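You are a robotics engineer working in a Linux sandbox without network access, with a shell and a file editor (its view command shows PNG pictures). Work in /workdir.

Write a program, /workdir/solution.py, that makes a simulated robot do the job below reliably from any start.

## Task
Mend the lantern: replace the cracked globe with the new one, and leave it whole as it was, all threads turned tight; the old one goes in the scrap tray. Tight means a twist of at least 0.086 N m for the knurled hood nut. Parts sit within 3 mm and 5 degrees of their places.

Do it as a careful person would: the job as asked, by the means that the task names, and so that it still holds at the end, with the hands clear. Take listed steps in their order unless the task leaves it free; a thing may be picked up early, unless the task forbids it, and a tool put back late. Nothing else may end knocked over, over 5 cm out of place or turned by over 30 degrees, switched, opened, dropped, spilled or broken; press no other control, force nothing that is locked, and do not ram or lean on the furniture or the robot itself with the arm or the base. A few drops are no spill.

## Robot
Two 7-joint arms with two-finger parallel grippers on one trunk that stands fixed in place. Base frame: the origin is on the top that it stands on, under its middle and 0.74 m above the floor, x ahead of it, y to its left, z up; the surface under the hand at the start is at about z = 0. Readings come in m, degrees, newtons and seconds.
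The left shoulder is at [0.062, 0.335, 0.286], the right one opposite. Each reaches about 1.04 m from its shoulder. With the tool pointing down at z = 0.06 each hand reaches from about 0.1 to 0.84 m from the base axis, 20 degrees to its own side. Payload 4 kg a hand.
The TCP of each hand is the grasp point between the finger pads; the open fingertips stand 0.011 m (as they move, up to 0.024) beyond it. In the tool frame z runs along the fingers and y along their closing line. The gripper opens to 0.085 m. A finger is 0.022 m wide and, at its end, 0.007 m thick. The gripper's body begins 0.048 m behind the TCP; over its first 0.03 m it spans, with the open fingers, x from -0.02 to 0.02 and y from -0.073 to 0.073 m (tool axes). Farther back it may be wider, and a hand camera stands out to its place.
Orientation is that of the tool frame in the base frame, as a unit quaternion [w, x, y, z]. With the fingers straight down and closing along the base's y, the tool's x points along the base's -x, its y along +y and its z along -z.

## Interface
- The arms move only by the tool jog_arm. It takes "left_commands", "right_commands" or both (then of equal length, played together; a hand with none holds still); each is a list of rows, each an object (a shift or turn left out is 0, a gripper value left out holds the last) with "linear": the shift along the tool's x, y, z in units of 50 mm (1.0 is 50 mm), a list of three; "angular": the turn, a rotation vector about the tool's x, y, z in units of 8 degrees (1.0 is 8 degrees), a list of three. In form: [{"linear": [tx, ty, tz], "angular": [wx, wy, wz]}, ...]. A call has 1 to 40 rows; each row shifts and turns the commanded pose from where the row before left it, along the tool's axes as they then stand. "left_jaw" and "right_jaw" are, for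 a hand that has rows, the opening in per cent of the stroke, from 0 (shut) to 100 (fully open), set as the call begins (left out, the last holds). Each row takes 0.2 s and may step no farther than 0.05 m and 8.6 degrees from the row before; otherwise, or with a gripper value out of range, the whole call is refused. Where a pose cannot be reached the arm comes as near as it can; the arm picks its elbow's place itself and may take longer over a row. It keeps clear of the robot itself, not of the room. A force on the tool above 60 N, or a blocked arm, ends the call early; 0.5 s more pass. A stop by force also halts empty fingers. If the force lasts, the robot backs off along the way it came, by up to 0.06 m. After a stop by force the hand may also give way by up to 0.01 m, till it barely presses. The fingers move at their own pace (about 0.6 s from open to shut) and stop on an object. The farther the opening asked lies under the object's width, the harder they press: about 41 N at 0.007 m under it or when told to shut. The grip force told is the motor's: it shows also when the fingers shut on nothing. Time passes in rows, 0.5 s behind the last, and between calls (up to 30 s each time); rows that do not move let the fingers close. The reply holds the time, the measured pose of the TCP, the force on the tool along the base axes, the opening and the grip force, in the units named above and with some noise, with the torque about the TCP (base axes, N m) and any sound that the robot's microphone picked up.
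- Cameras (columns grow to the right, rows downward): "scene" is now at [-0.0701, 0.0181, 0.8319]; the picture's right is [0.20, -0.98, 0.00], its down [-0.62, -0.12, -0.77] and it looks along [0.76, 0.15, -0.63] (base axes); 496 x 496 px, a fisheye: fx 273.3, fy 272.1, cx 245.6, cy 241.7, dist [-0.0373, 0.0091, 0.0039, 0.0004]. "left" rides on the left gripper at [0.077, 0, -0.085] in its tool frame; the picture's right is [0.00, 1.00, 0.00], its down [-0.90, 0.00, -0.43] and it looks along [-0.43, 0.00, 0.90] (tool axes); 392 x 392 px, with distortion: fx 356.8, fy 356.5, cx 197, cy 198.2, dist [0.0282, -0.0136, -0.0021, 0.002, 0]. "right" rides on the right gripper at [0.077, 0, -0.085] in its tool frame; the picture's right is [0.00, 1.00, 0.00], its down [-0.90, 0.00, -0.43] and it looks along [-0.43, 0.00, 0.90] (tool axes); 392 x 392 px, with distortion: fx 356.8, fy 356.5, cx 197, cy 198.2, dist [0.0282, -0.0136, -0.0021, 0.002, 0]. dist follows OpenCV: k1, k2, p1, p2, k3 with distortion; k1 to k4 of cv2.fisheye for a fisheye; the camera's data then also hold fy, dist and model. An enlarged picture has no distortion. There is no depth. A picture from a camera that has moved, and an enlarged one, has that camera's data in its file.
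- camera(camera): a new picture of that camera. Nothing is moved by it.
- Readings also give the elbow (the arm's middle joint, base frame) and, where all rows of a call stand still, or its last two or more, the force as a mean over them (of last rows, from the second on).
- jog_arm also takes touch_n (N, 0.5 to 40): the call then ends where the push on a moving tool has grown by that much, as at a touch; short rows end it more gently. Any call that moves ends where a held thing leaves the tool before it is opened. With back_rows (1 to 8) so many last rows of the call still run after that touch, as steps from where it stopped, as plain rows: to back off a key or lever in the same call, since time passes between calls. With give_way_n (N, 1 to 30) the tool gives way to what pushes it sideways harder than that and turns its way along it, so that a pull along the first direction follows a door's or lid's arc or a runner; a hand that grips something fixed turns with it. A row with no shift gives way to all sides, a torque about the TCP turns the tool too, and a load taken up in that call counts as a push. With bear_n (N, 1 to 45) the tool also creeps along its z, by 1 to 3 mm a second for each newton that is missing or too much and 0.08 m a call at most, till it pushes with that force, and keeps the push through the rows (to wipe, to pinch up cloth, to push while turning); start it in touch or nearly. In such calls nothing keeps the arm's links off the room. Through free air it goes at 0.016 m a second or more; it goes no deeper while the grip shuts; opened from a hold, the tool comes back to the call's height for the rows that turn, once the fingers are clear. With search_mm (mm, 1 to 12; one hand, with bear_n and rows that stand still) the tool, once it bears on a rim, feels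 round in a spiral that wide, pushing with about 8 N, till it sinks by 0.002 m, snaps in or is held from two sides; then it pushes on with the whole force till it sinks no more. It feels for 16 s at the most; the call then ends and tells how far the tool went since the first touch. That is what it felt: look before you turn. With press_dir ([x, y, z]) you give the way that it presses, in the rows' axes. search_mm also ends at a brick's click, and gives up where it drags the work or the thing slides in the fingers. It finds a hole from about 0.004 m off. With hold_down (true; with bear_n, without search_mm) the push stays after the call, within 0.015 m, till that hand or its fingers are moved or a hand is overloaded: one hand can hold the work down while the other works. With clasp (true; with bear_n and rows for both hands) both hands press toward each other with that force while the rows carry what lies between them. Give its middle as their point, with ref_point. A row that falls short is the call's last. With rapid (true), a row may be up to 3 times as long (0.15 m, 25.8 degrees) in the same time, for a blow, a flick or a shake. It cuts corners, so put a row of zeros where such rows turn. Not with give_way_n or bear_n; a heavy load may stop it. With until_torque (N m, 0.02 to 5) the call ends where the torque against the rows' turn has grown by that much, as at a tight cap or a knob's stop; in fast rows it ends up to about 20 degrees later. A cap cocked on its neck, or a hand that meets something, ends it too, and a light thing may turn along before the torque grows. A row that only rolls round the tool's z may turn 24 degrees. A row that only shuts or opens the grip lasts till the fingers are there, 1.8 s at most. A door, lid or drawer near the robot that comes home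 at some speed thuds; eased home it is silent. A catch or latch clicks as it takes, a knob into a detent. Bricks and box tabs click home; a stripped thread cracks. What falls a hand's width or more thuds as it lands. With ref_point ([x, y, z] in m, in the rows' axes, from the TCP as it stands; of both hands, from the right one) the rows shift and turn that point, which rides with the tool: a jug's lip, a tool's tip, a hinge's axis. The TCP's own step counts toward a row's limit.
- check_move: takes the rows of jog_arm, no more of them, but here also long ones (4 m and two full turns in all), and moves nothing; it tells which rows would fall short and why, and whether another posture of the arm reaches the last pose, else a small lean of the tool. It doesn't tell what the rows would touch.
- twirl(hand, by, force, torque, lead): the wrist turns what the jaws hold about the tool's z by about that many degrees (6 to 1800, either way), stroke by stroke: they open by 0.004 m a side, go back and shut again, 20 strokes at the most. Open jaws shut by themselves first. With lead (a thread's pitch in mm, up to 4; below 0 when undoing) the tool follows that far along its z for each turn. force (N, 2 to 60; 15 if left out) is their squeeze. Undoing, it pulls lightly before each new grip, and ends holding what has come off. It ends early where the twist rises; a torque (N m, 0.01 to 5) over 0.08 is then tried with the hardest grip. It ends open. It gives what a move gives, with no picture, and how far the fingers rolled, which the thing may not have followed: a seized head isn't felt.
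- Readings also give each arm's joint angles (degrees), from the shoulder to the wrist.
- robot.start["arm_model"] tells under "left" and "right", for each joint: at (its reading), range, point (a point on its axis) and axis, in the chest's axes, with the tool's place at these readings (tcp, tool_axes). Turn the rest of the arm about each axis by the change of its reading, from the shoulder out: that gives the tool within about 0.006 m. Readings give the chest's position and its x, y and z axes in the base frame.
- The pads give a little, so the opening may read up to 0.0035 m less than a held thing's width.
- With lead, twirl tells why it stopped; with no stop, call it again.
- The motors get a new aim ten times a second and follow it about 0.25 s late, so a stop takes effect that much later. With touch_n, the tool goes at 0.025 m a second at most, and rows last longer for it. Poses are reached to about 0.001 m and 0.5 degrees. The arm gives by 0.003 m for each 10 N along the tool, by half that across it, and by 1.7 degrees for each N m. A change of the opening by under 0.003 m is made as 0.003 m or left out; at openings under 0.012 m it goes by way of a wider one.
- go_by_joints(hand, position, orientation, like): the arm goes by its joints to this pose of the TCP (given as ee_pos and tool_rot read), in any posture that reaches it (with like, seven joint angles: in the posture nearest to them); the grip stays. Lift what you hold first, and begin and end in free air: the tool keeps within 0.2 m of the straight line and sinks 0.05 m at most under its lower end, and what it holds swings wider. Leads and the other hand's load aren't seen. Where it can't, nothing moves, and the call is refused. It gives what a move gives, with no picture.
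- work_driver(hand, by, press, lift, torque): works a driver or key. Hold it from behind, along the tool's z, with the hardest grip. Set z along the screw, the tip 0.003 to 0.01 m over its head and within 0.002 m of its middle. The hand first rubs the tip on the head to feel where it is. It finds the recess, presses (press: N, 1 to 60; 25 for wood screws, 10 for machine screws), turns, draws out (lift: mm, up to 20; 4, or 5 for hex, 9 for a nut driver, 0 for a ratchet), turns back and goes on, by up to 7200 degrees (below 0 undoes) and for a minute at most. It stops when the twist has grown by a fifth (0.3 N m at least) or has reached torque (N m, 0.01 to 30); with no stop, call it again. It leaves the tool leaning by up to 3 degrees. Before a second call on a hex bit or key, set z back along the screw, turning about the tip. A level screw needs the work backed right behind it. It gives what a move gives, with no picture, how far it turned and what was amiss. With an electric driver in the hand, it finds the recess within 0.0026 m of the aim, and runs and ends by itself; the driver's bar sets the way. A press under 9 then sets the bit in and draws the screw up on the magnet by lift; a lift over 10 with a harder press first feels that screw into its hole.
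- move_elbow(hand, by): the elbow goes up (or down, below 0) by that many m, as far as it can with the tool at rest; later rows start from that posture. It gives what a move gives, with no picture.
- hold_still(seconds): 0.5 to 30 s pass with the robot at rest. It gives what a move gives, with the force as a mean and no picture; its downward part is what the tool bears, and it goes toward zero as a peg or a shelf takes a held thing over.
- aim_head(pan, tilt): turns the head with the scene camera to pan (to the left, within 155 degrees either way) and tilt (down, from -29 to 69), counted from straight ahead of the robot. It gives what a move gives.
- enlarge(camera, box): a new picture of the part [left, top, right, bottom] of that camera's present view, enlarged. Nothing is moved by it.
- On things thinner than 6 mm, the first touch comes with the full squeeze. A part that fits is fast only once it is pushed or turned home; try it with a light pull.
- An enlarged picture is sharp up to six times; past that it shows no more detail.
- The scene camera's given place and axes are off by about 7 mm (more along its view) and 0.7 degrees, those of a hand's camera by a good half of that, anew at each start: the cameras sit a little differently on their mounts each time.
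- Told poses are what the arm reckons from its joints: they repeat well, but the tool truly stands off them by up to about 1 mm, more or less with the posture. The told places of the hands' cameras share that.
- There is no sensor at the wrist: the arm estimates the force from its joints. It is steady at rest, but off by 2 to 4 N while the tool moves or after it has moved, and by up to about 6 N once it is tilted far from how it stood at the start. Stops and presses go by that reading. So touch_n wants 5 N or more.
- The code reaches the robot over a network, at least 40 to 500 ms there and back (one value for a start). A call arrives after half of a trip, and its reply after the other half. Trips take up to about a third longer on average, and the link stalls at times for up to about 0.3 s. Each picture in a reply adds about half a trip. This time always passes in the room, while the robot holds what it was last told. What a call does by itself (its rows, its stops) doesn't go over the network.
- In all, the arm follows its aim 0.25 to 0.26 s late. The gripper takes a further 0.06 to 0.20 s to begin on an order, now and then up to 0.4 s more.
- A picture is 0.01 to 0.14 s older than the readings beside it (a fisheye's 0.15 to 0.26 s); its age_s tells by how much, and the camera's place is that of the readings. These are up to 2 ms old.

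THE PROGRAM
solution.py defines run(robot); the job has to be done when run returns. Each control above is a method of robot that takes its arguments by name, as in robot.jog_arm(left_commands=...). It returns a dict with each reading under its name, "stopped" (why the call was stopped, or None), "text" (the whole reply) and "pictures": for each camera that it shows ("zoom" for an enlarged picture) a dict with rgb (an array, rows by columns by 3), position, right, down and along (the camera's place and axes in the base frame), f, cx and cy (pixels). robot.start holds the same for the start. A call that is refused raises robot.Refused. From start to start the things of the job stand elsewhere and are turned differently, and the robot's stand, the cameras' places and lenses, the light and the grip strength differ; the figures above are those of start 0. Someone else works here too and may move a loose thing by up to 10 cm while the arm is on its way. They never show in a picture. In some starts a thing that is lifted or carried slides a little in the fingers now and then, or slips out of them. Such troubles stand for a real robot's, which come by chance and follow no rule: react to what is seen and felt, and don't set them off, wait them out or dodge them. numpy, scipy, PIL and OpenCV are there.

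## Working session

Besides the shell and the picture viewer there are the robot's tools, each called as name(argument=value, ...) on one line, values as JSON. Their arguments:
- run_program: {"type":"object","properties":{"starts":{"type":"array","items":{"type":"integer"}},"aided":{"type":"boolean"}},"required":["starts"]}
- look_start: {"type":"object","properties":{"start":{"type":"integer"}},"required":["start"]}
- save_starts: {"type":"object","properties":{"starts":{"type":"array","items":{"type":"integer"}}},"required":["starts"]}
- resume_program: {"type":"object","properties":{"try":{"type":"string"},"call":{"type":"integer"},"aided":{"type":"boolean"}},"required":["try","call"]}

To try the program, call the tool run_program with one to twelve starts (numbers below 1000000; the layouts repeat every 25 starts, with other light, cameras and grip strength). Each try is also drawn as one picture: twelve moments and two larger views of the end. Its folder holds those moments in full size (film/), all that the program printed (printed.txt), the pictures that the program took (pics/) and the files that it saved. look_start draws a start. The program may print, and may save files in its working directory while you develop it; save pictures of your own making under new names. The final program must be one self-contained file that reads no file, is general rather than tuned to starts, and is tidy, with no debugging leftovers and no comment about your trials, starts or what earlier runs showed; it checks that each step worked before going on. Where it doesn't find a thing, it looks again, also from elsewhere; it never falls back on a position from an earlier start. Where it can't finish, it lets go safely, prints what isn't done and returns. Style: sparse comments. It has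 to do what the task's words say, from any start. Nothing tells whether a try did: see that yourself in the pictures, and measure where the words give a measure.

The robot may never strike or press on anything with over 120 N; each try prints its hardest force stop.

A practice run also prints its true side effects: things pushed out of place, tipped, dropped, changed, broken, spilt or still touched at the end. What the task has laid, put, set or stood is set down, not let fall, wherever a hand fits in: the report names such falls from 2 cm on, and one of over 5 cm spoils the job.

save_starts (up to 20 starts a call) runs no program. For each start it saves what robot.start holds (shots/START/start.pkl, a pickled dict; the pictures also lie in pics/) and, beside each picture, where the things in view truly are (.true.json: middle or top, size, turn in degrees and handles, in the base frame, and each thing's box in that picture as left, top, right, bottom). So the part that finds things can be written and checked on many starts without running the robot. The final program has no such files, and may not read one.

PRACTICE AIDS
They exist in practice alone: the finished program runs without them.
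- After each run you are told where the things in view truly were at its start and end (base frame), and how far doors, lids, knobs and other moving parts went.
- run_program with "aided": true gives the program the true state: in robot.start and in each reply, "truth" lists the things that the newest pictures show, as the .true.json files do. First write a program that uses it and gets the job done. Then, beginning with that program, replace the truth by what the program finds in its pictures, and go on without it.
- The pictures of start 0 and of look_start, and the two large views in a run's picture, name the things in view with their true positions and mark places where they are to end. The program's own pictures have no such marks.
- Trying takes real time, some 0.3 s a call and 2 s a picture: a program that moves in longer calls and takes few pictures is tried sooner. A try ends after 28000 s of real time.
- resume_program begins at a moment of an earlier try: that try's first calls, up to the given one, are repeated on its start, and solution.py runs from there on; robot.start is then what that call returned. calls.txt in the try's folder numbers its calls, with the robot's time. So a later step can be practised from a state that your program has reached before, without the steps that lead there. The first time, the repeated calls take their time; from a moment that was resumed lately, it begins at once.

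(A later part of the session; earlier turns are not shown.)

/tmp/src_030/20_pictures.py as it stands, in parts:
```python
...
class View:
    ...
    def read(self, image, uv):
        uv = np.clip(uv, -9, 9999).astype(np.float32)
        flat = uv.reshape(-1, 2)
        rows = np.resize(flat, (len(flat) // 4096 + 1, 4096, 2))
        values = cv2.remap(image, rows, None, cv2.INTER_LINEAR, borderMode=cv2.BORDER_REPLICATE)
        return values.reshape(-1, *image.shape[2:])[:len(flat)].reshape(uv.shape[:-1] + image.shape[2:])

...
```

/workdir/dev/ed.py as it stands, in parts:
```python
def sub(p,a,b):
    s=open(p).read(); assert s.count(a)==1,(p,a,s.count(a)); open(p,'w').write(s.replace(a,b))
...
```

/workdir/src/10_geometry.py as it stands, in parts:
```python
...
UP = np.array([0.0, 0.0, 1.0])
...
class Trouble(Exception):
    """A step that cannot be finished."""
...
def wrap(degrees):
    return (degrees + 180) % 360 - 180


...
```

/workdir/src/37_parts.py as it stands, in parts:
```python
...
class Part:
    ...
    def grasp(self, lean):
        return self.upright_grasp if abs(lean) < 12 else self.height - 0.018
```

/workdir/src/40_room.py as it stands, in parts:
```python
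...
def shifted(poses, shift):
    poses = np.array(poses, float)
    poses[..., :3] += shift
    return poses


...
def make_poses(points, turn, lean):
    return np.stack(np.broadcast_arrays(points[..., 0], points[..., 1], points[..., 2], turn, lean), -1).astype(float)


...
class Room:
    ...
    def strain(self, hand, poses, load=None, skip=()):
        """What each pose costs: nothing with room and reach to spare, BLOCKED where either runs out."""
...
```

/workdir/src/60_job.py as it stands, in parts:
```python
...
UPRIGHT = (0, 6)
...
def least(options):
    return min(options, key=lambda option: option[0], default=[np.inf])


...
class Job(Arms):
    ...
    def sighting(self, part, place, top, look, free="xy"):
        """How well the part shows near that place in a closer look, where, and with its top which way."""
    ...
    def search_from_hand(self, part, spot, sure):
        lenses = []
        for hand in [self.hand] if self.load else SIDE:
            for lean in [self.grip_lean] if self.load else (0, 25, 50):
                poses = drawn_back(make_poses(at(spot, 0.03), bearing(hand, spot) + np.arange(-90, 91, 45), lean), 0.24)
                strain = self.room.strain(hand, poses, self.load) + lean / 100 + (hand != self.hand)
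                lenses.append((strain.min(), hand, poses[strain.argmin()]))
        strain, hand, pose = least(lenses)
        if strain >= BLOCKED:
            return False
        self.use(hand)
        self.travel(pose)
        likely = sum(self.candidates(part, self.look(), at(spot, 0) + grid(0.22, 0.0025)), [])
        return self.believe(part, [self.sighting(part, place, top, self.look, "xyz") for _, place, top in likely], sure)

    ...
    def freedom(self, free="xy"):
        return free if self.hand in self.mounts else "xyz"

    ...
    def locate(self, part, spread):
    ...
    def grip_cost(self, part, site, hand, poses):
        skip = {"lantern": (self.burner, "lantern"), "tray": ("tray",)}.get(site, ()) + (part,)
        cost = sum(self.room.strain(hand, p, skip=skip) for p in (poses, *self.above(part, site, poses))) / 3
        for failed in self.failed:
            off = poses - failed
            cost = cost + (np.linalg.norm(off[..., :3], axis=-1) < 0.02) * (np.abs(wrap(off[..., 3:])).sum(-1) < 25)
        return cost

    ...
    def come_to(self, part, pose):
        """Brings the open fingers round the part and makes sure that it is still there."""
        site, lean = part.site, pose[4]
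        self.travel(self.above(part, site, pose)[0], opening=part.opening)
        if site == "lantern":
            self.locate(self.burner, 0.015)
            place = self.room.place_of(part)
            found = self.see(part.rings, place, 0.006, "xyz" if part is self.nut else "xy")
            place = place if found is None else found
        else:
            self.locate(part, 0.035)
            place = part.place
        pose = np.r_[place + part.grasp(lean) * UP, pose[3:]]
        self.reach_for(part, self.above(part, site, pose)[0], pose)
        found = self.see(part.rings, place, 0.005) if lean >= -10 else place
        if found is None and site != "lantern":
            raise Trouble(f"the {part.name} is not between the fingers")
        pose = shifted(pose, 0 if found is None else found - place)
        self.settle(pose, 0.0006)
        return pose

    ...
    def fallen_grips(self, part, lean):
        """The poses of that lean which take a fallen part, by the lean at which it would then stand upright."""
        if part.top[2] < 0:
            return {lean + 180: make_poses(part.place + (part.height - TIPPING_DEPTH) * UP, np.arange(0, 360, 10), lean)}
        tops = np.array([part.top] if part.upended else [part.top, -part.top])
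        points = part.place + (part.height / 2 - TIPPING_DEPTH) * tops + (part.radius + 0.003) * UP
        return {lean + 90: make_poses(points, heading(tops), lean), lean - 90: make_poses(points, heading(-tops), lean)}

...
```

```bash
cd /workdir && sed -n 285,380p src/60_job.py; cat src/40_room.py
```

```text
        poses = make_poses(places[:, None] + part.grasp(lean) * UP, turns, lean)
        cost = self.grip_cost(part, site, hand, poses) + abs(lean) / 80 + 0.1 * (np.abs(turns - way) / (90 if lean < 10 else 15)) ** 3
        if liked is not None:
            cost = cost + 0.25 * ramp(np.abs(wrap(turns - liked)), 0, 20)
        if site == "lantern" and (lean not in UPRIGHT or hand != self.fitter):
            cost = cost + BLOCKED
        return cost.min(1), poses[np.arange(len(places)), cost.argmin(1)]

    def taking(self, part, hand, lean):
        cost, poses = self.grips(part, part.site, self.room.place_of(part)[None], hand, lean)
        return cost[0], poses[0]

    def goals(self, part, site):
        """The places that would do at a site, and what speaks against each."""
        if site == "lantern":
            return at(self.burner.place, part.seat)[None], np.zeros(1)
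        if site == "tray":
            offsets = grid(0.028, 0.007) * [1, 0.5, 0]
            return self.room.tray.world(offsets + TRAY_FLOOR * UP), 12 * np.linalg.norm(offsets, axis=1)
        places = table_places(self.room.table, 0.03, 0.1)
        clear = np.minimum(self.room.distance(places + 0.01 * UP, (part,)), self.room.to_ends(places) + 0.03) - part.radius
        reach, apart = (np.linalg.norm((places - point)[:, :2], axis=1) for point in (SHOULDER[self.fitter], self.burner.place))
        cost = ramp(clear, 0.15, 0.04) ** 2 + ramp(reach, 0.55, 0.7) ** 2 + np.abs(apart - 0.22)
        keep = (clear > 0.04) & (places[:, 0] > 0.05)
        return places[keep], cost[keep]

    def route(self, part, goal):
        """The hand, the lean and the next stop; a stop on the table is made where one grip does not do."""
        ways = list(itertools.product(SIDE, part.leans))
        if self.load is part:
            taking = {way: BLOCKED * (way != (self.hand, self.grip_lean)) for way in ways}
        else:
            taking = {way: self.taking(part, *way)[0] + 0.4 * (way[0] != self.hand) for way in ways}
        firsts = [way for way in ways if taking[way] < BLOCKED / 3]
        places, against = self.goals(part, goal)
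        giving = {way: self.grips(part, goal, places, *way)[0] + against
                  for way in ways if goal == "tray" or way[0] == self.fitter and way[1] in UPRIGHT}
        routes = [(taking[way] + giving[way].min(), *way, goal, places[giving[way].argmin()])
                  for way in firsts if way in giving]
        if least(routes)[0] > 1.6:
            spots, against = self.goals(part, "table")
            seconds = [way for way in giving if giving[way].min() < BLOCKED / 3]
            resting = {way: self.grips(part, "table", spots, *way)[0] for way in {*firsts, *seconds}}
            for first, second in itertools.product(firsts, seconds):
                cost = resting[first] + resting[second] + against
                total = taking[first] + cost.min() + giving[second].min() + 0.8 + 0.4 * (first[0] != second[0])
                routes.append((total, *first, "table", spots[cost.argmin()]))
        cost, *route = least(routes)
        if cost >= BLOCKED / 3:
            raise Trouble(f"no hand can bring the {part.name} to the {goal}")
        return route

    def choose_fitter(self):
        """The hand that works on the lantern."""
        costs = {}
        for self.fitter in SIDE:
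            low, high = self.stroke(self.fitter)
            on_lantern = sum(min(self.grips(part, "lantern", self.goals(part, "lantern")[0], self.fitter, lean)[0][0]
                                 for lean in part.leans[:2]) for part in (self.nut, self.guard, self.old))
            errands = [self.grips(self.old, "tray", self.goals(self.old, "tray")[0], self.fitter, 0)[0].min(),
                       self.grips(self.new, "table", self.new.place[None], self.fitter, 0)[0][0]]
            costs[self.fitter] = on_lantern + np.minimum(errands, 1).sum() + (250 - high + low) / 100
            costs[self.fitter] += 10 * max(to_polar(self.fitter, np.r_[self.burner.place, 0, 0])[0] - 0.66, 0)
        self.fitter = min(costs, key=costs.get)

    # ---- moving things

    def travel(self, goal, **options):
        sag = arm_shape(self.hand, self.pose())[0][-2, 2] - self.reading("elbow")[2]
        if sag > 0.04:
            self.do("move_elbow", hand=self.hand, by=float(sag))
        stopped = self.follow(self.room.path(self.hand, self.pose(), goal, self.load), **options)
        if stopped:
            raise Trouble(stopped)

    def withdraw(self):
        """Takes the hand up and back, out of the head's view."""
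        if self.hand:
            way = -SIDE[self.hand] * READY[0]
            self.travel(make_poses(at(SHOULDER[self.hand] + 0.385 * unit(way), 0.42), way, self.pose()[4] * bool(self.load)))

    def use(self, hand):
        if hand == self.hand:
            return
        if self.hand:
            self.withdraw()
            self.posture(self.hand, PARKED)
        self.hand = hand
        if hand:
            self.posture(hand, READY)

    def reach_for(self, part, start, pose):
        self.settle(start, 0.001)
        if self.feel(pose, 0.005) > 0.003:
            raise Trouble(f"the fingers met something over the {part.name}")

# ---------------------------------------------------------------- reach and clearance
# A pose is (x, y, z, turn, lean): the hand camera stands toward turn, and the fingers lean that way.

SHOULDER = {hand: np.array([0.062, 0.335 * side, 0.286]) for hand, side in SIDE.items()}
UPPER_ARM, FOREARM, HAND = 0.4208, 0.3143, 0.3095
FINGER_BALLS = [(0, y, z, 0.012) for y in (-0.048, 0.048) for z in (0.004, -0.02)]
KNUCKLE_BALLS = [(0, y, -0.046, 0.02) for y in (-0.056, 0.056)] + [(0, y, -0.076, 0.026) for y in (-0.048, 0, 0.048)]
CAMERA_BALLS = [(0.081, 0, -0.1, 0.028), (-0.036, 0, -0.098, 0.029)] + [(0.052, y, -0.15, 0.03) for y in (-0.024, 0.024)]
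HAND_BALLS = np.array(FINGER_BALLS + KNUCKLE_BALLS + CAMERA_BALLS + [(0, 0, z, 0.045) for z in (-0.125, -0.18, -0.245, -0.31)])
ROBOT_POSTS = [(0.062, y, 0.052, 0.33) for y in (-0.335, 0.335)] + [(0, 0, 0.052, 0.12), (0.05, 0, 0.04, 0.12), (-0.035, 0, 0.04, 1)]
BLOCKED = 100.0
MAX_ROLL = 125


def tool_axes(poses):
    out, lean = unit(poses[..., 3]), np.radians(poses[..., 4:5])
    x, z = out * np.cos(lean) + UP * np.sin(lean), out * np.sin(lean) - UP * np.cos(lean)
    return np.stack([x, np.cross(z, x), z], -1)


def shifted(poses, shift):
    poses = np.array(poses, float)
    poses[..., :3] += shift
    return poses


def drawn_back(poses, by):
    return shifted(poses, -by * tool_axes(poses)[..., 2])


def bearing(hand, points):
    return heading(points[..., :2] - SHOULDER[hand][:2])


def make_poses(points, turn, lean):
    return np.stack(np.broadcast_arrays(points[..., 0], points[..., 1], points[..., 2], turn, lean), -1).astype(float)


def to_polar(hand, pose):
    way = bearing(hand, pose)
    return np.array([np.linalg.norm(pose[:2] - SHOULDER[hand][:2]), way, pose[2], wrap(pose[3] - way), pose[4]])


def from_polar(hand, polar):
    radius, way, z, roll, lean = np.moveaxis(polar, -1, 0)
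    return make_poses(SHOULDER[hand] * [1, 1, 0] + radius[..., None] * unit(way) + z[..., None] * UP, way + roll, lean)


def arm_shape(hand, poses):
    """Balls (middle, radius) that cover the arm with its elbow up, and how much reach is to spare."""
    axes, tcp = tool_axes(poses), poses[..., :3]
    wrist = tcp - HAND * axes[..., 2]
    span = wrist - SHOULDER[hand]
    length = np.linalg.norm(span, axis=-1, keepdims=True)
    along = span / length
    up = UP - along * along[..., 2:]
    up /= np.linalg.norm(up, axis=-1, keepdims=True) + 1e-9
    foot = (UPPER_ARM ** 2 - FOREARM ** 2 + length ** 2) / (2 * length)
    elbow = SHOULDER[hand] + foot * along + np.sqrt(np.maximum(UPPER_ARM ** 2 - foot ** 2, 0)) * up
    bend = np.arccos(((wrist - elbow) / FOREARM * axes[..., 2]).sum(-1).clip(-1, 1))
    aside = np.abs((np.cross(along, up) * axes[..., 2]).sum(-1))
    way = bearing(hand, poses)
    spare = np.min([0.729 - length[..., 0], length[..., 0] - 0.252, (span * unit(way)).sum(-1) - 0.1,
                    0.17 * (1.955 - bend), 0.8 * np.sin(bend) + 0.045 - aside,
                    0.003 * (MAX_ROLL + 15 - np.abs(wrap(poses[..., 3] - way)))], 0)
    links = [wrist + t * (elbow - wrist) for t in (0.25, 0.5, 0.75, 1)] + [(elbow + SHOULDER[hand]) / 2]
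    middles = np.concatenate([tcp[..., None, :] + HAND_BALLS[:, :3] @ np.swapaxes(axes, -1, -2), np.stack(links, -2)], -2)
    return middles, np.r_[HAND_BALLS[:, 3], [0.05] * len(links)], spare


class Room:
    """What stands on and round the table."""

    def __init__(self, table, leaflet, tray, burner, parts):
        self.table, self.leaflet, self.tray, self.burner, self.parts = table, leaflet, tray, burner, parts
        self.to_wall = table.axes[1] * np.sign(table.axes[1] @ leaflet.axes[1])
        self.clutter = []

    def place_of(self, part):
        return at(self.burner.place, part.seat) if part.site == "lantern" and not part.astray else part.place

    def posts(self, skip):
        """Upright cylinders (x, y, radius, top) round everything but the things to skip."""
        posts = ROBOT_POSTS + self.clutter
        for part in [self.burner, *self.parts]:
            if part.site not in ("hand", "lost") and part not in skip and part.site not in skip:
                x, y, z = self.place_of(part)
                radius = part.radius if part.top[2] else np.hypot(part.radius, part.height / 2)
                posts = posts + [(x, y, radius, z + part.height)] + [(x, y, 0.01, ROD_TOP)] * (part is self.burner)
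        return np.array(posts)

    def distance(self, points, skip=()):
        u, v, z = np.moveaxis(self.leaflet.local(points), -1, 0)
        section = np.max([0.5 * z - 0.866 * (v + 0.0965), 0.987 * (v - 0.0965) + 0.16 * z, z - 0.265], 0)
        nearest = np.minimum(np.hypot(np.maximum(np.abs(u) - 0.21, 0), np.maximum(section, 0)) - 0.01,
                             TABLE_SIZE[1] / 2 - (points - self.table.middle) @ self.to_wall)
        if "tray" not in skip:
            outside = np.maximum(-self.tray.within(points, TRAY_SIZE), 0)
            nearest = np.minimum(nearest, np.hypot(outside, np.maximum(z - 0.025, 0)))
        for x, y, radius, top in self.posts(skip):
            outside = np.maximum(np.hypot(points[..., 0] - x, points[..., 1] - y) - radius, 0)
            nearest = np.minimum(nearest, np.hypot(outside, np.maximum(z - top, 0)))
        return nearest

    def to_ends(self, points):
        """The distance from the table's ends, where other things are kept."""
        u, _, z = np.moveaxis(self.table.local(points), -1, 0)
        return np.hypot(np.maximum(TABLE_SIZE[0] / 2 - 0.17 - np.abs(u), 0), np.maximum(z - 0.1, 0))

    def strain(self, hand, poses, load=None, skip=()):
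        """What each pose costs: nothing with room and reach to spare, BLOCKED where either runs out."""
        middles, radii, spare = arm_shape(hand, poses)
        to_other_arm = np.linalg.norm(middles[..., :2] - SHOULDER[hand][:2] * [1, -1], axis=-1) - 0.055
        clear = (np.minimum(self.distance(middles, skip), to_other_arm) - radii).min(-1)
        clear = np.minimum(clear, (middles[..., 2] - radii)[..., len(FINGER_BALLS):].min(-1) + 0.005)
        clear = np.minimum(clear, np.maximum((self.to_ends(middles) - radii).min(-1), 0.005))
        if load is not None:
            outline = np.r_[circle(load.radius, 0), circle(load.radius, load.height), [0 * UP]]
            outline = (poses[..., :3] - load.grasp(poses[..., 4].flat[0]) * UP)[..., None, :] + outline
            clear = np.minimum(clear, self.distance(outline, skip).min(-1))
        return ramp(clear, 0.06, 0) ** 2 + 0.5 * ramp(spare, 0.04, 0) ** 2 + BLOCKED * ((clear < 0.002) | (spare < 0))

    def path(self, hand, start, goal, load):
        """The easiest way between two poses: up, across, perhaps by a third pose, and down."""
        a, b = to_polar(hand, start), to_polar(hand, goal)
        lifts = [np.array([0, 0, h, 0, 0]) for h in (0, 0.03, 0.07, 0.12, 0.18, 0.26)]
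        tilts = abs(a[4] - b[4]) > 25  # rolling and tilting at once would flip the wrist
        _, way, _, roll, lean = (a + b) / 2 * [1, 1, 1, not tilts, not tilts]
        between = [np.array([r, way, z, roll, lean]) for r in (0.3, 0.42, 0.54, 0.66) for z in (0.16, 0.26, 0.34, 0.42)]
        ups, downs = [a + h for h in lifts], [b + h for h in lifts]

        def length(p, q):
            return np.linalg.norm((q - p) * [1, np.radians(p[0] + q[0]) / 2, 1, 0.002, 0.004])

        def costs(firsts, seconds):
            legs = np.array([[np.linspace(p, q, 24)[1:] for q in seconds] for p in firsts])
            poses = from_polar(hand, legs)
            lengths = np.array([[length(p, q) for q in seconds] for p in firsts])
            strain = self.strain(hand, poses, load) + ramp(poses[..., 2], 0.2, 0.1) ** 2
            return lengths * (1 + 6 * strain.mean(-1))

        rise, sink = costs([a], ups)[0], costs(downs, [b])[:, 0]
        straight = rise[:, None] + costs(ups, downs) + sink
        detour = rise[:, None, None] + costs(ups, between)[:, :, None] + costs(between, downs) + sink + 0.03
        if straight.min() <= detour.min() and not (tilts and detour.min() < 5):
            i, k = np.unravel_index(straight.argmin(), straight.shape)
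            corners = [a, ups[i], downs[k], b]
        else:
            i, j, k = np.unravel_index(detour.argmin(), detour.shape)
            corners = [a, ups[i], between[j], downs[k], b]
        legs = [np.linspace(p, q, int(max(length(p, q) / 0.032, np.abs((q - p)[[1, 3, 4]]).sum() / 7.5)) + 2)[1:]
                for p, q in zip(corners, corners[1:]) if length(p, q) > 0]
        poses = from_polar(hand, np.concatenate(legs or [[b]]))
        blocked = self.strain(hand, poses, load) >= BLOCKED
        if blocked[np.linalg.norm(poses[:, :3] - start[:3], axis=1) > 0.05].any():
            raise Trouble("no clear way")
        return poses

    def hidden(self, points, eye, margin, skip=()):
        """Whether a known thing or an arm stands between the points and the eye."""
        rays = points[..., None, :] + np.linspace(0, 0.5, 25)[:, None] * (eye - points)[..., None, :]
        arms = np.linalg.norm(rays[..., None, :2] - FEET[:2, :2], axis=-1).min(-1) - 0.063
        return np.minimum(self.distance(rays, skip), arms).min(-1) < margin

    def note_clutter(self, view):
        """Whatever else stands on the table is kept clear of too."""
        other = off_table(table_tint(view))
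        places = table_places(self.table, 0.02, 0.02)
        places = places[places[:, 0] > 0]
        places = places[np.min([view.sample(other, places + z * UP) for z in (0.01, 0.04, 0.07)], 0) > 0.7]
        self.clutter = [(x, y, 0.015, 0.1) for x, y, _ in places[~self.hidden(places + 0.04 * UP, view.eye, 0.022)]]
```

```bash
cd /workdir && cat src/50_arms.py; cat dev/x_drop.py; cat dev/build.sh; cat dev/ed.py; cat dev/hook.py; cat dev/fl.sh
```

```text
# ---------------------------------------------------------------- the arms and their cameras

PARKED, READY = (10, -10, 30, 100), (25, 10, 70, 100)


def tool_frame(readings, hand):
    return np.array(readings[hand + "_ee_pos"]), Rotation.from_quat(np.roll(readings[hand + "_tool_rot"], -1)).as_matrix()


def box_round(view, points):
    uv = view.pixels(points)
    side = min(np.ptp(uv, axis=0).max(), view.size[0])
    corner = np.clip((uv.min(0) + uv.max(0) - side) / 2, 0, view.size[0] - side)
    return [int(x) for x in (*corner, *(corner + side))]


class Arms:
    """One arm works at a time; the other stands upright, out of its way and out of the pictures."""

    def __init__(self, robot):
        self.robot, self.now = robot, robot.start
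        self.hand = self.load = None
        self.first_views = {hand: View(robot.start["pictures"][hand]) for hand in SIDE}
        self.mounts = {}

    def do(self, control, **arguments):
        try:
            reply = getattr(self.robot, control)(**arguments)
        except self.robot.Refused as refusal:
            raise Trouble(f"{control} was refused: {refusal}")
        if "left_ee_pos" in reply:
            self.now = reply
        return reply

    def reading(self, name):
        return self.now[f"{self.hand}_{name}"]

    def pose(self):
        tcp, axes = tool_frame(self.now, self.hand)
        return np.r_[tcp, np.degrees([np.arctan2(axes[0, 1], -axes[1, 1]), np.arctan2(axes[2, 0], -axes[2, 2])])]

    def posture(self, hand, joints):
        inward, shoulder, elbow, wrist = joints
        slopes = np.radians(np.cumsum(joints[1:]))
        way, links = -SIDE[hand] * inward, np.array([UPPER_ARM, FOREARM, HAND])
        tcp = SHOULDER[hand] + links @ np.sin(slopes) * unit(way) + links @ np.cos(slopes) * UP
        turn = Rotation.from_matrix(tool_axes(np.r_[tcp, way, 180 - sum(joints[1:])])).as_quat()
        reply = self.do("go_by_joints", hand=hand, position=tcp.tolist(), orientation=np.roll(turn, 1).tolist(),
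                        like=[inward, shoulder, 0, elbow, 0, wrist, 0])
        if reply["stopped"]:
            raise Trouble(reply["stopped"])

    def jog(self, rows, opening=None, **options):
        if opening is not None:
            options[self.hand + "_jaw"] = min(100.0, opening / 0.085 * 100)
        for i in range(0, len(rows), 40):
            stopped = self.do("jog_arm", **{self.hand + "_commands": rows[i:i + 40]}, **options)["stopped"]
            if stopped:
                return stopped

    def follow(self, poses, **options):
        """Moves through the poses; tells why it stopped, if it did."""
        tcp, axes = tool_frame(self.now, self.hand)
        rows = []
        for pose, turned in zip(poses, tool_axes(poses)):
            rows.append({"linear": ((pose[:3] - tcp) @ axes / 0.05).tolist(),
                         "angular": (Rotation.from_matrix(axes.T @ turned).as_rotvec(degrees=True) / 8).tolist()})
            tcp, axes = pose[:3], turned
        stopped = self.jog(rows, **options)
        if not stopped and "touch_n" not in options and np.linalg.norm(self.pose()[:3] - tcp) > 0.015:
            return "the arm fell short"
        return stopped

    def steps(self, start, goal, step):
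        goal = np.r_[goal[:3], start[3] + wrap(goal[3] - start[3]), goal[4]]
        count = max(np.linalg.norm((goal - start)[:3]) / step, np.abs(goal - start)[3:].sum() / 7.5)
        return np.linspace(start, goal, int(count) + 2)[1:]

    def move(self, goal, step=0.02, **options):
        stopped = self.follow(self.steps(self.pose(), goal, step), **options)
        if stopped:
            raise Trouble(stopped)

    def settle(self, goal, within=0.0006):
        for _ in range(3):
            if np.linalg.norm((self.pose() - goal)[:3]) > within or abs(wrap(self.pose()[3] - goal[3])) > 2:
                self.move(goal)

    def roll_to(self, turn):
        way = bearing(self.hand, self.pose())
        by = wrap(self.pose()[3] - way) - wrap(turn - way)
        count = int(abs(by) / 8) + 1
        stopped = self.jog([{"angular": [0.0, 0.0, by / count / 8]}] * count)
        if stopped:
            raise Trouble(stopped)

    def feel(self, goal, step, beyond=0.0):
        """Straight on to the goal, ready to stop at a touch; tells how far before the goal something is in the way."""
        way = (goal - self.pose())[:3]
        way /= np.linalg.norm(way)
        slow, end, touched = shifted(goal, -0.005 * way), shifted(goal, beyond * way), np.inf
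        for _ in range(6):
            pose = self.pose()
            if (slow - pose)[:3] @ way > 0 and beyond:
                poses = np.r_[self.steps(pose, slow, step), self.steps(slow, end, 0.00125)]
            else:
                poses = self.steps(pose, end, 0.00125 if beyond else step)
            stopped = self.follow(poses, touch_n=6)
            self.check_load()
            short = (goal - self.pose())[:3] @ way
            if not stopped or short < 0.0015 or abs(short - touched) < 0.0012:
                break
            touched = short
            self.move(shifted(self.pose(), -0.003 * way))
        return short

    def grip(self, opening):
        self.jog([{}] * 3, opening)

    def holds(self, part):
        return self.reading("grip_force") > 5 and -0.004 < self.reading("finger_gap") - part.width < 0.005

    def check_load(self):
        if self.load and not self.holds(self.load):
            raise Trouble(f"the {self.load.name} has slipped out")

    def look(self, points=None):
        """A picture from the working hand: enlarged round the points, or else all that lies beyond the fingers."""
        if points is None:
            pic = self.do("camera", camera=self.hand)["pictures"][self.hand]
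            pic = dict(pic, rgb=pic["rgb"][:int(0.63 * len(pic["rgb"]))])
        else:
            (tcp, axes), (first_tcp, first_axes) = (tool_frame(r, self.hand) for r in (self.now, self.robot.start))
            box = box_round(self.first_views[self.hand], (points - tcp) @ axes @ first_axes.T + first_tcp)
            pic = self.do("enlarge", camera=self.hand, box=box)["pictures"]["zoom"]
        return View(pic, self.mounts.get(self.hand, np.zeros(6)))


RNG = np.random.default_rng(int(_time.time()))
def drop(self, part):
    """dev: lets a part fall out of the moving, tilted hand"""
    self.recover(part)
    if self.load is not part:
        h, lean, _, _ = self.route(part, 'tray'); self.pick(part, h, lean)
    spots, against = self.goals(part, 'table')
    for _ in range(300):
        spot = spots[(against + RNG.uniform(0, 0.8, len(spots))).argmin()]
        pose = make_poses(spot + RNG.uniform(0.14, 0.22) * UP, bearing(self.hand, spot) + RNG.uniform(-100, 100), self.grip_lean + RNG.uniform(-25, 25))
        if self.room.strain(self.hand, pose, part) < 1: break
    self.travel(pose); self.grip(0.085); log('## DROPPED', part.name); self.back_off()
def mend(self):
    self.survey()
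    self.insist(self.calibrate_camera)
    self.insist(self.recover, self.new)
    for part in (self.nut, self.hood):
        self.insist(self.bring, part, "table")
    for part in (self.guard, self.guard, self.guard, self.old, self.new, self.guard):
        self.insist(drop, self, part)
        self.insist(self.bring, part, "table"); log('## STANDS', part.name)
    self.use(None)
Job.mend = mend
#!/bin/bash
cd /workdir; cat src/*.py > solution.py; [ "$1" = clean ] || cat dev/hook.py "$@" >> solution.py; python3 -c "import ast;ast.parse(open('solution.py').read())" && wc -l solution.py
def sub(p,a,b):
    s=open(p).read(); assert s.count(a)==1,(p,a,s.count(a)); open(p,'w').write(s.replace(a,b))
def between(p,a,b,new):
    s=open(p).read(); i=s.index(a); j=s.index(b,i); open(p,'w').write(s[:i]+new+s[j:])
G,P,S,R,PA,RO,A,J=['/workdir/src/'+n+'.py' for n in '10_geometry 20_pictures 30_survey 35_rings 37_parts 40_room 50_arms 60_job'.split()]


# ================= development logging (not part of the solution)
import pickle, traceback, time as _time
LOG = open('log.txt', 'w'); SHOTS = []; TRUTH = {}
KEY = {'lantern burner': 'B', 'new globe': 'N', 'globe guard': 'G', 'lantern hood': 'H', 'knurled hood nut': 'K', 'cracked globe': 'O', 'scrap tray': 'T', 'lantern leaflet': 'F'}
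def _f(x, n=4):
    if isinstance(x, Part): return x.name
    if isinstance(x, np.ndarray) and x.size < 8: return str(np.round(x, n).tolist())
    if isinstance(x, (float, np.floating)): return str(round(float(x), n))
    if isinstance(x, (list, tuple)):
        if len(x) and isinstance(x[0], Tube): return 'TUBE%.0f' % heading(x[0].top)
        if len(x) and isinstance(x[0], Ring): return next((k for k in ('BASE', 'HOOD', 'NUT', 'GUARD', 'GLASS', 'SOOTY', 'UPENDED_GUARD') if globals().get(k) is x), 'rings')
        return '(' + ', '.join(_f(y, n) for y in x[:8]) + ')'
    if isinstance(x, (str, int, bool, type(None), np.bool_, np.integer)): return str(x)
    return type(x).__name__
def log(*a): print(*a, file=LOG, flush=True)
def _watch(cls, name, before=False):
    fn = getattr(cls, name)
    def wrapped(self, *a, **k):
        if before: log('>>', name, _f(a))
        out = fn(self, *a, **k)
        if not before: log('  =', name, _f(a), '->', _f(out))
        return out
    setattr(cls, name, wrapped)
for n in ('bring', 'pick', 'put', 'search', 'back_off', 'unscrew', 'fasten', 'check_scrap', 'use', 'tip', 'pick_fallen', 'lift'):
    if hasattr(Job, n): _watch(Job, n, True)
for n in ('see', 'see_held', 'route', 'feel', 'stroke', 'sighting', 'inspect', 'tighten', 'search_from_head', 'regrip_nut'):
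    if hasattr(Job, n): _watch(Job, n)
_find = find_rings
def find_rings(view, rings, places, *a, **k):
    out = _find(view, rings, places, *a, **k)
    log('   fit', _f(rings), _f(out[0]), 'share %.2f' % out[2])
    if SHOTS and SHOTS[-1]['pic'] is view.pic: SHOTS[-1].setdefault('fits', []).append((_f(rings), out[0], out[2], places.mean(0)))
    return out
_ft = find_tray
def find_tray(*a):
    out = _ft(*a); log('   TRAY %.2f' % out[0], _f(out[1].middle), out[1].angle); return out
_cal = calibrate
def calibrate(*a):
    out = _cal(*a); log('   CAL', _f(out)); return out
_do = Arms.do
def do(self, control, **k):
    if self.now['time'] > 1500: raise RuntimeError('dev time cap')
    reply = _do(self, control, **k); h = self.hand or 'left'; r = self.now
    if control not in ('camera', 'enlarge'):
        rows = k.get(h + '_commands')
        extra = {a: b for a, b in k.items() if not a.endswith('_commands') and a not in ('position', 'orientation', 'like')}
        tail = [l[:150] for l in reply['text'].split('\n') if any(w in l for w in ('sound', 'heard', 'reach', 'short', 'stroke', 'stopped', 'rolled'))]
        pose = self.pose() if self.hand else np.zeros(5)
        elbow = np.linalg.norm(arm_shape(h, pose)[0][-2] - r[h + '_elbow']) if self.hand else 0
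        log('%.1f' % r['time'], control[:5], len(rows or []), _f(list(extra.items()), 2) if extra else '', _f(pose[:3]), _f(pose[3:], 1), 'F', r[h + '_ft_force'], 'Tz', r[h + '_ft_torque'][2],
            'g', r[h + '_finger_gap'], r[h + '_grip_force'], 'j', [round(j) for j in r[h + '_joint angles']], 'el %.2f' % elbow, tail or '')
    else:
        pic = next(iter(reply['pictures'].values()))
        SHOTS.append(dict(pic=pic, cam=k['camera'], time=r['time'], truth=reply.get('truth'), mount=self.mounts.get(self.hand), pose=self.pose() if self.hand else None,
                          load=self.load and self.load.name, sites={p.name: p.site for p in self.parts}))
        log('  pic', len(SHOTS) - 1, k['camera'])
    ch = []
    for t in reply.get('truth') or []:
        if 'centre' in t and 'size' in t and t['name'] in KEY:
            v = (tuple(t['centre']), t.get('yaw'), t.get('tilt'))
            if TRUTH.get(t['name']) != v and control in ('camera', 'enlarge'): TRUTH[t['name']] = v; ch.append(f"{KEY[t['name']]}{list(v[0])} y{v[1]} t{v[2]}")
    if ch: log('   TRUE', '; '.join(ch))
    return reply
Arms.do = do
_print = print
def print(*a, **k):
    _print(*a, **k)
    if 'file' not in k: _print('!!', *a, file=LOG, flush=True)
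_run = run
def run(robot):
    try: _run(robot)
    except Exception:
        log(traceback.format_exc()); print(traceback.format_exc()[-500:])
    finally:
        for s in SHOTS: s['pic'] = dict(s['pic'], rgb=cv2.imencode('.jpg', s['pic']['rgb'], [cv2.IMWRITE_JPEG_QUALITY, 98, cv2.IMWRITE_JPEG_SAMPLING_FACTOR, cv2.IMWRITE_JPEG_SAMPLING_FACTOR_444])[1])
        pickle.dump(SHOTS, open('shots.pkl', 'wb'))
#!/bin/bash
# fallen-part view of a log
f=/workdir/runs/$1/log.txt; l=$(grep -n '## DROPPED\|!!' $f | head -1 | cut -d: -f1)
sed -n "$l,\$p" $f | python3 -c "
import sys,re
pic='';acc=[]
for l in sys.stdin:
    l=l.rstrip()
    if l.startswith('  pic'): pic=l.split()[1]+l.split()[2][0]; continue
    m=re.match(r'  = sighting .*-> \((\S+), \[(\S+), (\S+), \S+\], \[(\S+), (\S+), (\S+)\]',l)
    if m:
        import math; a=[float(x) for x in m.groups()]
        acc.append('%s:%.2f(%.3f,%.3f)%s'%(pic,a[0],a[1],a[2],'U' if a[5]>0 else 'D' if a[5]<0 else round(math.degrees(math.atan2(a[4],a[3]))))); continue
    if re.search(r'^##|^!!|TRUE|>> (tip|lift|pick |put)',l):
        if acc: print('     S',' '.join(acc)); acc=[]
        print(l.replace(', ',' ')[:150])
"
```

```bash
cd /workdir && sed -n 276,292p src/60_job.py; ls runs | tail -8; cat dev/fake.py | head -60; cat dev/lib.py; cat src/30_survey.py
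```

```text
        return cost

    def grips(self, part, site, places, hand, lean, liked=None):
        """For each place, the cost of the best way to hold the part there, and that pose."""
        way = bearing(hand, places)[:, None]
        if abs(lean) > 10 or lean == UPRIGHT[-1]:
            turns = way + (np.arange(-60, 61, 20) if lean < 0 else np.array([0, -20, 20] if 10 < lean < 40 else [0]))
        else:
            turns = way + wrap((way if liked is None else liked) + np.arange(0, 360, 20) - way)
        poses = make_poses(places[:, None] + part.grasp(lean) * UP, turns, lean)
        cost = self.grip_cost(part, site, hand, poses) + abs(lean) / 80 + 0.1 * (np.abs(turns - way) / (90 if lean < 10 else 15)) ** 3
        if liked is not None:
            cost = cost + 0.25 * ramp(np.abs(wrap(turns - liked)), 0, 20)
        if site == "lantern" and (lean not in UPRIGHT or hand != self.fitter):
            cost = cost + BLOCKED
        return cost.min(1), poses[np.arange(len(places)), cost.argmin(1)]

030_start516
030_start517
030_start519
030_start524
031_start525
031_start528
031_start531
031_start549
"""Kinematic stand-in for the robot, with the vision replaced by the truth: tests the planning only."""
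import sys, pickle, glob, time, re, traceback
sys.path.insert(0,'/workdir/dev'); import geo
exec(''.join(open(f).read() for f in sorted(glob.glob('/workdir/src/*.py'))))
np.set_printoptions(suppress=True, linewidth=170, precision=3)
SURV={}
for f in sorted(glob.glob('/workdir/runs/*/survey.pkl')): SURV[int(re.search(r'start(\d+)',f).group(1))%25]=f
class Fake:
    class Refused(Exception): pass
    def __init__(s,i):
        s.start=geo.start(i); s.r=dict(s.start); s.r['stopped']=None; s.t=0; s.rows=0; s.caddy=None; s.near=9
    def set(s,h,p,R):
        s.r=dict(s.r); s.r[h+'_ee_pos']=list(p); s.r[h+'_tool_rot']=list(np.roll(Rotation.from_matrix(R).as_quat(),1)); s.r[h+'_elbow']=[0,0,1]
    def go_by_joints(s,hand,position,orientation,like):
        s.set(hand,position,Rotation.from_quat(np.roll(orientation,-1)).as_matrix()); s.t+=6; return s.r
    def jog_arm(s,**k):
        h='left' if 'left_commands' in k else 'right'; p,R=tool_frame(s.r,h)
        rows=k[h+'_commands']; assert 1<=len(rows)<=40
        for row in rows:
            l=np.array(row.get('linear',[0,0,0]))*0.05; a=np.array(row.get('angular',[0,0,0]))*8
            assert np.linalg.norm(l)<=0.05, l
            assert np.linalg.norm(a)<=8.6 or (np.linalg.norm(a[:2])+np.linalg.norm(l)==0 and abs(a[2])<=24), a
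            p=p+R@l; R=R@Rotation.from_rotvec(a,degrees=True).as_matrix()
            if s.caddy is not None:
                pose=np.r_[p,np.degrees([np.arctan2(R[0,1],-R[1,1]),np.arctan2(R[2,0],-R[2,2])])]; m,r,_=arm_shape(h,pose)
                s.near=min(s.near,(np.hypot(np.maximum(np.linalg.norm(m[:,:2]-s.caddy[:2],axis=1)-0.06,0),np.maximum(m[:,2]-0.1,0))-r).min())
            s.t+=max(0.2,np.linalg.norm(l)/0.025*('touch_n' in k))
        s.t+=0.8; s.set(h,p,R); return s.r
    def __getattr__(s,n): return lambda **k: s.r
class J(Job):
    def survey(self):
        i=self.i; tr=dict(geo.truth(i))
        for hand in SIDE: self.posture(hand, PARKED)
        view=None
        if i in SURV:
            d=pickle.load(open(SURV[i],'rb')); view=View([p for p in d['pics'] if p.get('model')=='fisheye'][0]); tr.update(d['truth']); table=find_table(view)[1]
        C={1:(.209,.513),11:(.259,.563),13:(.259,.563),16:(.31,.613),18:(.309,.613),8:(1.11,.04),22:(1.06,.04)}
        if i in C: self.robot.caddy=np.array(C[i])
        F=tr['lantern leaflet'] if 'lantern leaflet' in tr else None
        leaflet=Frame(F['centre'],F['yaw']) if F else Frame((0.7,0.5),-90)
        if view is None: table=Frame((0.35,0),90)
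        T=tr.get('scrap tray',dict(centre=(0.3,-0.3),yaw=0))
        self.burner.site,self.burner.place='table',at(tr['lantern hood']['centre'],0)
        self.new.site,self.new.place='table',at(tr['new globe']['centre'],0)
        tray=Frame(T['centre'],T['yaw'])
        if view is not None: tray=find_tray(view,table)[1]; leaflet=find_leaflet(view,table)[1]
        self.room=Room(table,leaflet,tray,self.burner,self.parts); self.view=view
        if view is not None: self.room.note_clutter(view)
        self.notes.append(f'clutter {len(self.room.clutter)} L{self.burner.place[:2]} N{self.new.place[:2]} T{self.room.tray.middle[:2]}\n   ')
    def locate_tray(self): pass
    def inspect(self,part): return True
    def check_scrap(self): self.use(None)
    def see(self,rings,place,spread,free='xy'): return at(place,0.168) if rings is NUT and place[2]>0.1 else place
    def see_held(self): return self.pose()[:3]-self.load.grasp(self.grip_lean)*UP,0.0
    def holds(self,part): return True
    def calibrate_camera(self):
        self.choose_fitter(); self.use(self.fitter); pose=self.lookout(); self.travel(pose); low,high=self.stroke(self.hand,pose[:3])
        for turn in ((low+high)/2,high,low): self.travel(make_poses(pose,turn,0))
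        self.mounts[self.hand]=np.zeros(6)
    def tighten(self): self.notes.append('stroke %d'%np.diff(self.stroke(self.hand))[0]); return True
import sys, pickle, glob, time, re
sys.path.insert(0,'/workdir/dev'); import geo
exec(''.join(open(f).read() for f in sorted(glob.glob('/workdir/src/[1234]*.py'))))
from PIL import Image
np.set_printoptions(suppress=True, linewidth=170)
def draw(view, rings, place, axis=UP, im=None):
    im=view.pic['rgb'].copy() if im is None else im
    tilt=Rotation.from_rotvec(np.cross(UP,axis))
    for r in rings:
        for u in view.pixels(place+tilt.apply(r.edge(view,place)[0])):
            cv2.circle(im,tuple((u*8).round().astype(int)),7,(0,255,255) ,-1,cv2.LINE_AA,3)
    return im
def sheet(ims, cols, size=300, out='/workdir/pics/m.png'):
    ims=[cv2.resize(i,(size,size),interpolation=cv2.INTER_AREA) for i in ims]
    while len(ims)%cols: ims.append(ims[0]*0)
    Image.fromarray(np.vstack([np.hstack(ims[i:i+cols]) for i in range(0,len(ims),cols)])).save(out)
def ringbias(view, rings, place):
    o=[]
    for r in rings:
        e=trace(view,[r],place,Rotation.identity(),0.0015); g=-edge_gaps(view,e,place,Rotation.identity())
        k=e[3]>0.5; o.append('%+.2f(%.1f)'%(np.median(g[k])*1000 if k.any() else 9, k.mean()))
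    return ' '.join(o)

def shots(run):
    S=pickle.load(open(sorted(glob.glob(f'/workdir/runs/*{run}/shots.pkl'))[-1],'rb'))
    for s in S:
        if s['pic']['rgb'].ndim<3: s['pic']['rgb']=cv2.imdecode(s['pic']['rgb'],1)
    return S
# ---------------------------------------------------------------- the room, from the head camera

TABLE_SIZE = np.array([1.30, 0.85])
TRAY_SIZE, TRAY_FLOOR = np.array([0.15, 0.12]), 0.004
FEET = np.array([[0.062, 0.335, 0], [0.062, -0.335, 0], [0, 0, 0]])


class Frame:
    """A place on the table with a direction."""

    def __init__(self, middle, angle):
        self.middle, self.angle = at(middle, 0), angle
        self.axes = np.array([unit(angle), unit(angle + 90), UP])

    def local(self, points):
        return (points - self.middle) @ self.axes.T

    def world(self, points):
        return np.asarray(points) @ self.axes + self.middle

    def within(self, points, size):
        """How far inside a rectangle of that size the points lie."""
        return (size / 2 - np.abs(self.local(points)[..., :2])).min(-1)


def best_rectangle(value, allowed, around, reach, size, band, step, angles):
    """The rectangle that has most of value(points) just within its edge and least just outside."""
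    s = np.arange(-reach, reach, step)
    plane = np.stack([*np.meshgrid(s, s), np.zeros((len(s), len(s)))], -1)
    boxes = [tuple(int(side / step / 2) * 2 + 1 for side in size + grow) for grow in (-2 * band, 0, 2 * band)]
    areas = np.diff([np.prod(box) for box in boxes])
    best = (-np.inf, None)
    for angle in angles:
        points = Frame(around, angle).world(plane)
        image = value(points)
        sums = [cv2.boxFilter(image, -1, box, normalize=False, borderType=cv2.BORDER_REPLICATE) for box in boxes]
        score = (sums[1] - sums[0]) / areas[0] - (sums[2] - sums[1]) / areas[1] - ~allowed(points, angle)
        i = np.unravel_index(score.argmax(), score.shape)
        if score[i] > best[0]:
            best = (score[i], Frame(points[i], angle))
    return best


def best_pattern(view, pattern, places, angles):
    """Where a pattern of (image, weight, points) fits best."""
    best = (-np.inf, None)
    for angle in angles if len(places) else ():
        turn = Frame((0, 0), angle)
        anchors = places - turn.world(pattern[0][2].mean(0)) * [1, 1, 0]
        score = sum(weight * view.sample(image, anchors[:, None] + turn.world(points)).mean(1)
                    for image, weight, points in pattern)
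        if score.max() > best[0]:
            best = (score.max(), Frame(anchors[score.argmax()], angle))
    return best


def table_tint(view):
    """The picture's colours as measured against the table top in front of the robot."""
    return view.log - np.median(view.sample(view.log, grid(0.16, 0.01) + [0.2, 0, 0]), 0).astype(np.float32)


def off_table(tint):
    return ramp(np.hypot(blueness(tint), 0.5 * redness(tint)), 0.02, 0.08)


def find_table(view):
    tint = table_tint(view)
    top = 1 - ramp(np.abs(blueness(tint)) + 0.15 * darkness(tint), -0.05, 0.2)

    def value(points):
        return view.sample(top, points)

    def carries_robot(middles, angle):
        turn = Frame((0, 0), angle)
        return np.all([turn.within(foot - middles, TABLE_SIZE) > 0.01 for foot in FEET], 0)

    _, rough = best_rectangle(value, carries_robot, (0.3, 0), 1.1, TABLE_SIZE, 0.09, 0.015, range(0, 180, 3))
    return best_rectangle(value, carries_robot, rough.middle, 0.75, TABLE_SIZE, 0.03, 0.005,
                          rough.angle + np.arange(-4, 5))


def table_places(table, step, border=0.0):
    u, v = (np.arange(border - side / 2, side / 2 - border, step) for side in TABLE_SIZE)
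    return table.world(np.stack([*np.meshgrid(u, v), np.zeros((len(v), len(u)))], -1).reshape(-1, 3))


def on_page(points):
    """From across and up the leaflet's sloping page to the leaflet's frame."""
    u, v = np.asarray(points, float)[:, :2].T
    return np.stack([u, 0.5 * v - 0.0965, 0.866 * v], -1)


def colour_maps(view):
    tint = table_tint(view)
    red = ramp(redness(tint), 0.25, 0.5)
    return red, ramp(darkness(tint), 0.45, 0.9) * (1 - red), ramp(blueness(tint), 0.02, 0.08) * ramp(darkness(tint), 0.5, 0.2)


def find_leaflet(view, table):
    red, dark, paper = colour_maps(view)
    disc = [0.125, 0.066, 0]
    margin = list(itertools.product((-0.203, -0.095, 0.04, 0.203), (0.008, 0.06, 0.1, 0.2, 0.295)))
    beyond = [(u, -0.01) for u in np.linspace(-0.2, 0.2, 9)] + list(itertools.product((-0.222, 0.222), (0.01, 0.04)))
    pattern = [(red, 1, on_page(circle(0.026, 0) + disc)), (dark, 1, on_page(circle(0.048, 0) + disc)),
               (red, 1, on_page([(-0.028, 0.108), (0.154, 0.234), (-0.16, 0.022)])),
               (dark, 1, on_page([(-0.03, 0.024), (-0.155, 0.163)])),
               (paper, 2, on_page(margin)), (paper, -2, on_page(beyond))]
    places = table_places(table, 0.005)
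    places = places[view.sample(red, places + 0.057 * UP) > 0.3]
    score, leaflet = best_pattern(view, pattern, places, range(0, 360, 2))
    return score / 6, leaflet


def find_lantern(view, table):
    red, dark, _ = colour_maps(view)
    tint = table_tint(view)
    green = ramp(-redness(tint), 0.04, 0.1) * ramp(darkness(tint), 0.2, 0.4)
    front = unit(np.linspace(-50, 50, 5))
    pattern = [(red, 2, circle(0.034, 0.147, 12)), (red, -1, circle(0.056, 0.143, 12)),
               (dark, 1, 0.053 * front + 0.007 * UP), (green, 1, 0.046 * front + 0.035 * UP)]
    places = table_places(table, 0.004)
    places = places[view.sample(red, places + 0.147 * UP) > 0.1]
    score, lantern = best_pattern(view, pattern, places, range(90, 271, 15))
    return score / 4, lantern


def find_tray(view, table):
    tint = table_tint(view)
    steel = ramp(blueness(tint), 0.03, 0.1) * ramp(darkness(tint), -0.2, 0.2)

    def value(points):
        return view.sample(steel, points + 0.02 * UP)

    def free(middles, angle):
        apart = np.linalg.norm(middles[..., None, :] - FEET, axis=-1).min(-1) > 0.11
        return apart & (table.within(middles, TABLE_SIZE) > 0.04)

    return best_rectangle(value, free, table.middle, 0.8, TRAY_SIZE, 0.025, 0.005, range(0, 180, 6))
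```

```bash
cd /workdir && cat > /tmp/e.py <<'EOF'
exec(open('/workdir/dev/ed.py').read())
sub(J,'''        self.locate(part, 0.035)
        off, pose = least((abs(wrap(p[3] - pose[3])), p) for p in self.fallen_grips(part, pose[4])[upright])
        if off > 30:
            raise Trouble(f"the {part.name} lies otherwise")
        self.reach_for''','''        share, found, top = self.sighting(part, part.place, part.top, self.look, self.freedom())
        if share > 0.6 and abs(top @ part.top) > 0.95:
            pose = shifted(pose, found - part.place)
        self.reach_for''')
sub(J,'''        if abs(lean) > 10 or lean == UPRIGHT[-1]:
            turns = way + (np.arange(-60, 61, 20) if lean < 0 else np.array([0, -20, 20] if 10 < lean < 40 else [0]))
        else:
            turns = way + wrap((way if liked is None else liked) + np.arange(0, 360, 20) - way)
        poses = make_poses(places[:, None] + part.grasp(lean) * UP, turns, lean)
        cost = self.grip_cost(part, site, hand, poses) + abs(lean) / 80 + 0.1 * (np.abs(turns - way) / (90 if lean < 10 else 15)) ** 3
''','''        if -10 <= lean <= 0 or len(places) == 1 and site != "lantern":
            turns = way + wrap((way if liked is None else liked) + np.arange(0, 360, 20) - way)
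        else:
            turns = way + (np.arange(-60, 61, 20) if lean < 0 else np.array([0, -20, 20] if 10 < lean < 40 else [0]))
        poses = make_poses(places[:, None] + part.grasp(lean) * UP, turns, lean)
        twisted = np.minimum(0.1 * (np.abs(turns - way) / (90 if lean <= 0 else 15)) ** 3, 3)
        cost = self.grip_cost(part, site, hand, poses) + abs(lean) / 80 + twisted
''')
sub(J,'''                strain = self.room.strain(hand, poses, self.load) + lean / 100 + (hand != self.hand)
''','''                strain = self.room.strain(hand, poses, self.load) + lean / 25
                strain += 0.5 * (hand != self.hand) + 1.5 * (hand not in self.mounts)
''')
EOF
python3 /tmp/e.py && dev/fl.sh 031_start531 | tail -30; python3 dev/fake.py 0 6 11 2>&1 | tail -20
```

```text
## DROPPED guard
     S 40r:0.54(0.373,-0.415)U 41r:0.49(0.376,-0.410)U 42r:0.43(0.387,-0.451)7 43r:0.48(0.396,-0.430)104 44r:0.88(0.387,-0.430)D 45r:0.46(0.384,-0.428)D
>> tip (guard)
!! trying again: no hand can stand the guard up
>> tip (guard)
!! trying again: no hand can stand the guard up
>> tip (guard)
!! trying again: no hand can stand the guard up
>> tip (guard)
!! trying again: no hand can stand the guard up
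>> tip (guard)
!! trying again: no hand can stand the guard up
>> tip (guard)
!! trying again: no hand can stand the guard up
>> tip (guard)
!! giving up: no hand can stand the guard up
!! not done: the nut is not in its place at the lantern
!! not done: the hood is not in its place at the lantern
!! not done: the guard is not in its place at the lantern
!! not done: the cracked globe is not in its place at the tray
!! not done: the new globe is not in its place at the lantern
!! not done: the nut has not been turned tight
0  t 260 cpu 5 caddy 9.000 clutter 0 L[0.404 0.038] N[0.413 0.283] T[ 0.365 -0.28 ]
    nut:l0>tab[0.22, 0.1] hoo:l0>tab[0.61, 0.25] gua:l0>tab[0.22, -0.08] cra:l0>tra new:l0>lan gua:l0>lan hoo:l0>lan nut:l0>lan stroke 250
6  t 290 cpu 6 caddy 9.000 clutter 4 L[0.302 0.157] N[0.242 0.313] T[ 0.063 -0.16 ]
    nut:r0>tab[0.12, 0.16] hoo:r0>tab[0.2, -0.01] gua:r0>tab[0.31, -0.33] cra:r0>tab[0.44, 0.14] cra:r-15>tra new:r0>lan gua:r0>lan hoo:r0>lan nut:r0>lan stroke 250
11  t 260 cpu 4 caddy 0.151 clutter 0 L[0.233 0.302] N[0.218 0.013] T[ 0.3  -0.32]
    nut:r0>tab[0.15, 0.14] hoo:r0>tab[0.3, 0.14] gua:r0>tab[0.33, -0.07] cra:r0>tra new:r0>lan gua:r0>lan hoo:r0>lan nut:r0>lan stroke 200
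```

```bash
cd /workdir && sed -n 60,100p dev/fake.py
```

```text
    def tighten(self): self.notes.append('stroke %d'%np.diff(self.stroke(self.hand))[0]); return True
    def route(self,part,goal):
        r=Job.route(self,part,goal); self.notes.append(f'{part.name[:3]}:{r[0][0]}{r[1]}>{r[2][:3]}{r[3][:2].round(2).tolist() if r[2]=="table" else ""}'); return r
if __name__=='__main__':
    for i in map(int,sys.argv[1:]):
        rob=Fake(i); j=J(rob); j.i=i; j.notes=[]; t0=time.process_time()
        try: j.mend()
        except Exception as e: j.notes.append('FAIL '+(repr(e) if isinstance(e,Trouble) else traceback.format_exc()))
        print(i,'' if i in SURV else '(guess)','t %.0f cpu %.0f caddy %.3f'%(rob.t,time.process_time()-t0,rob.near),' '.join(j.notes),flush=True)
```

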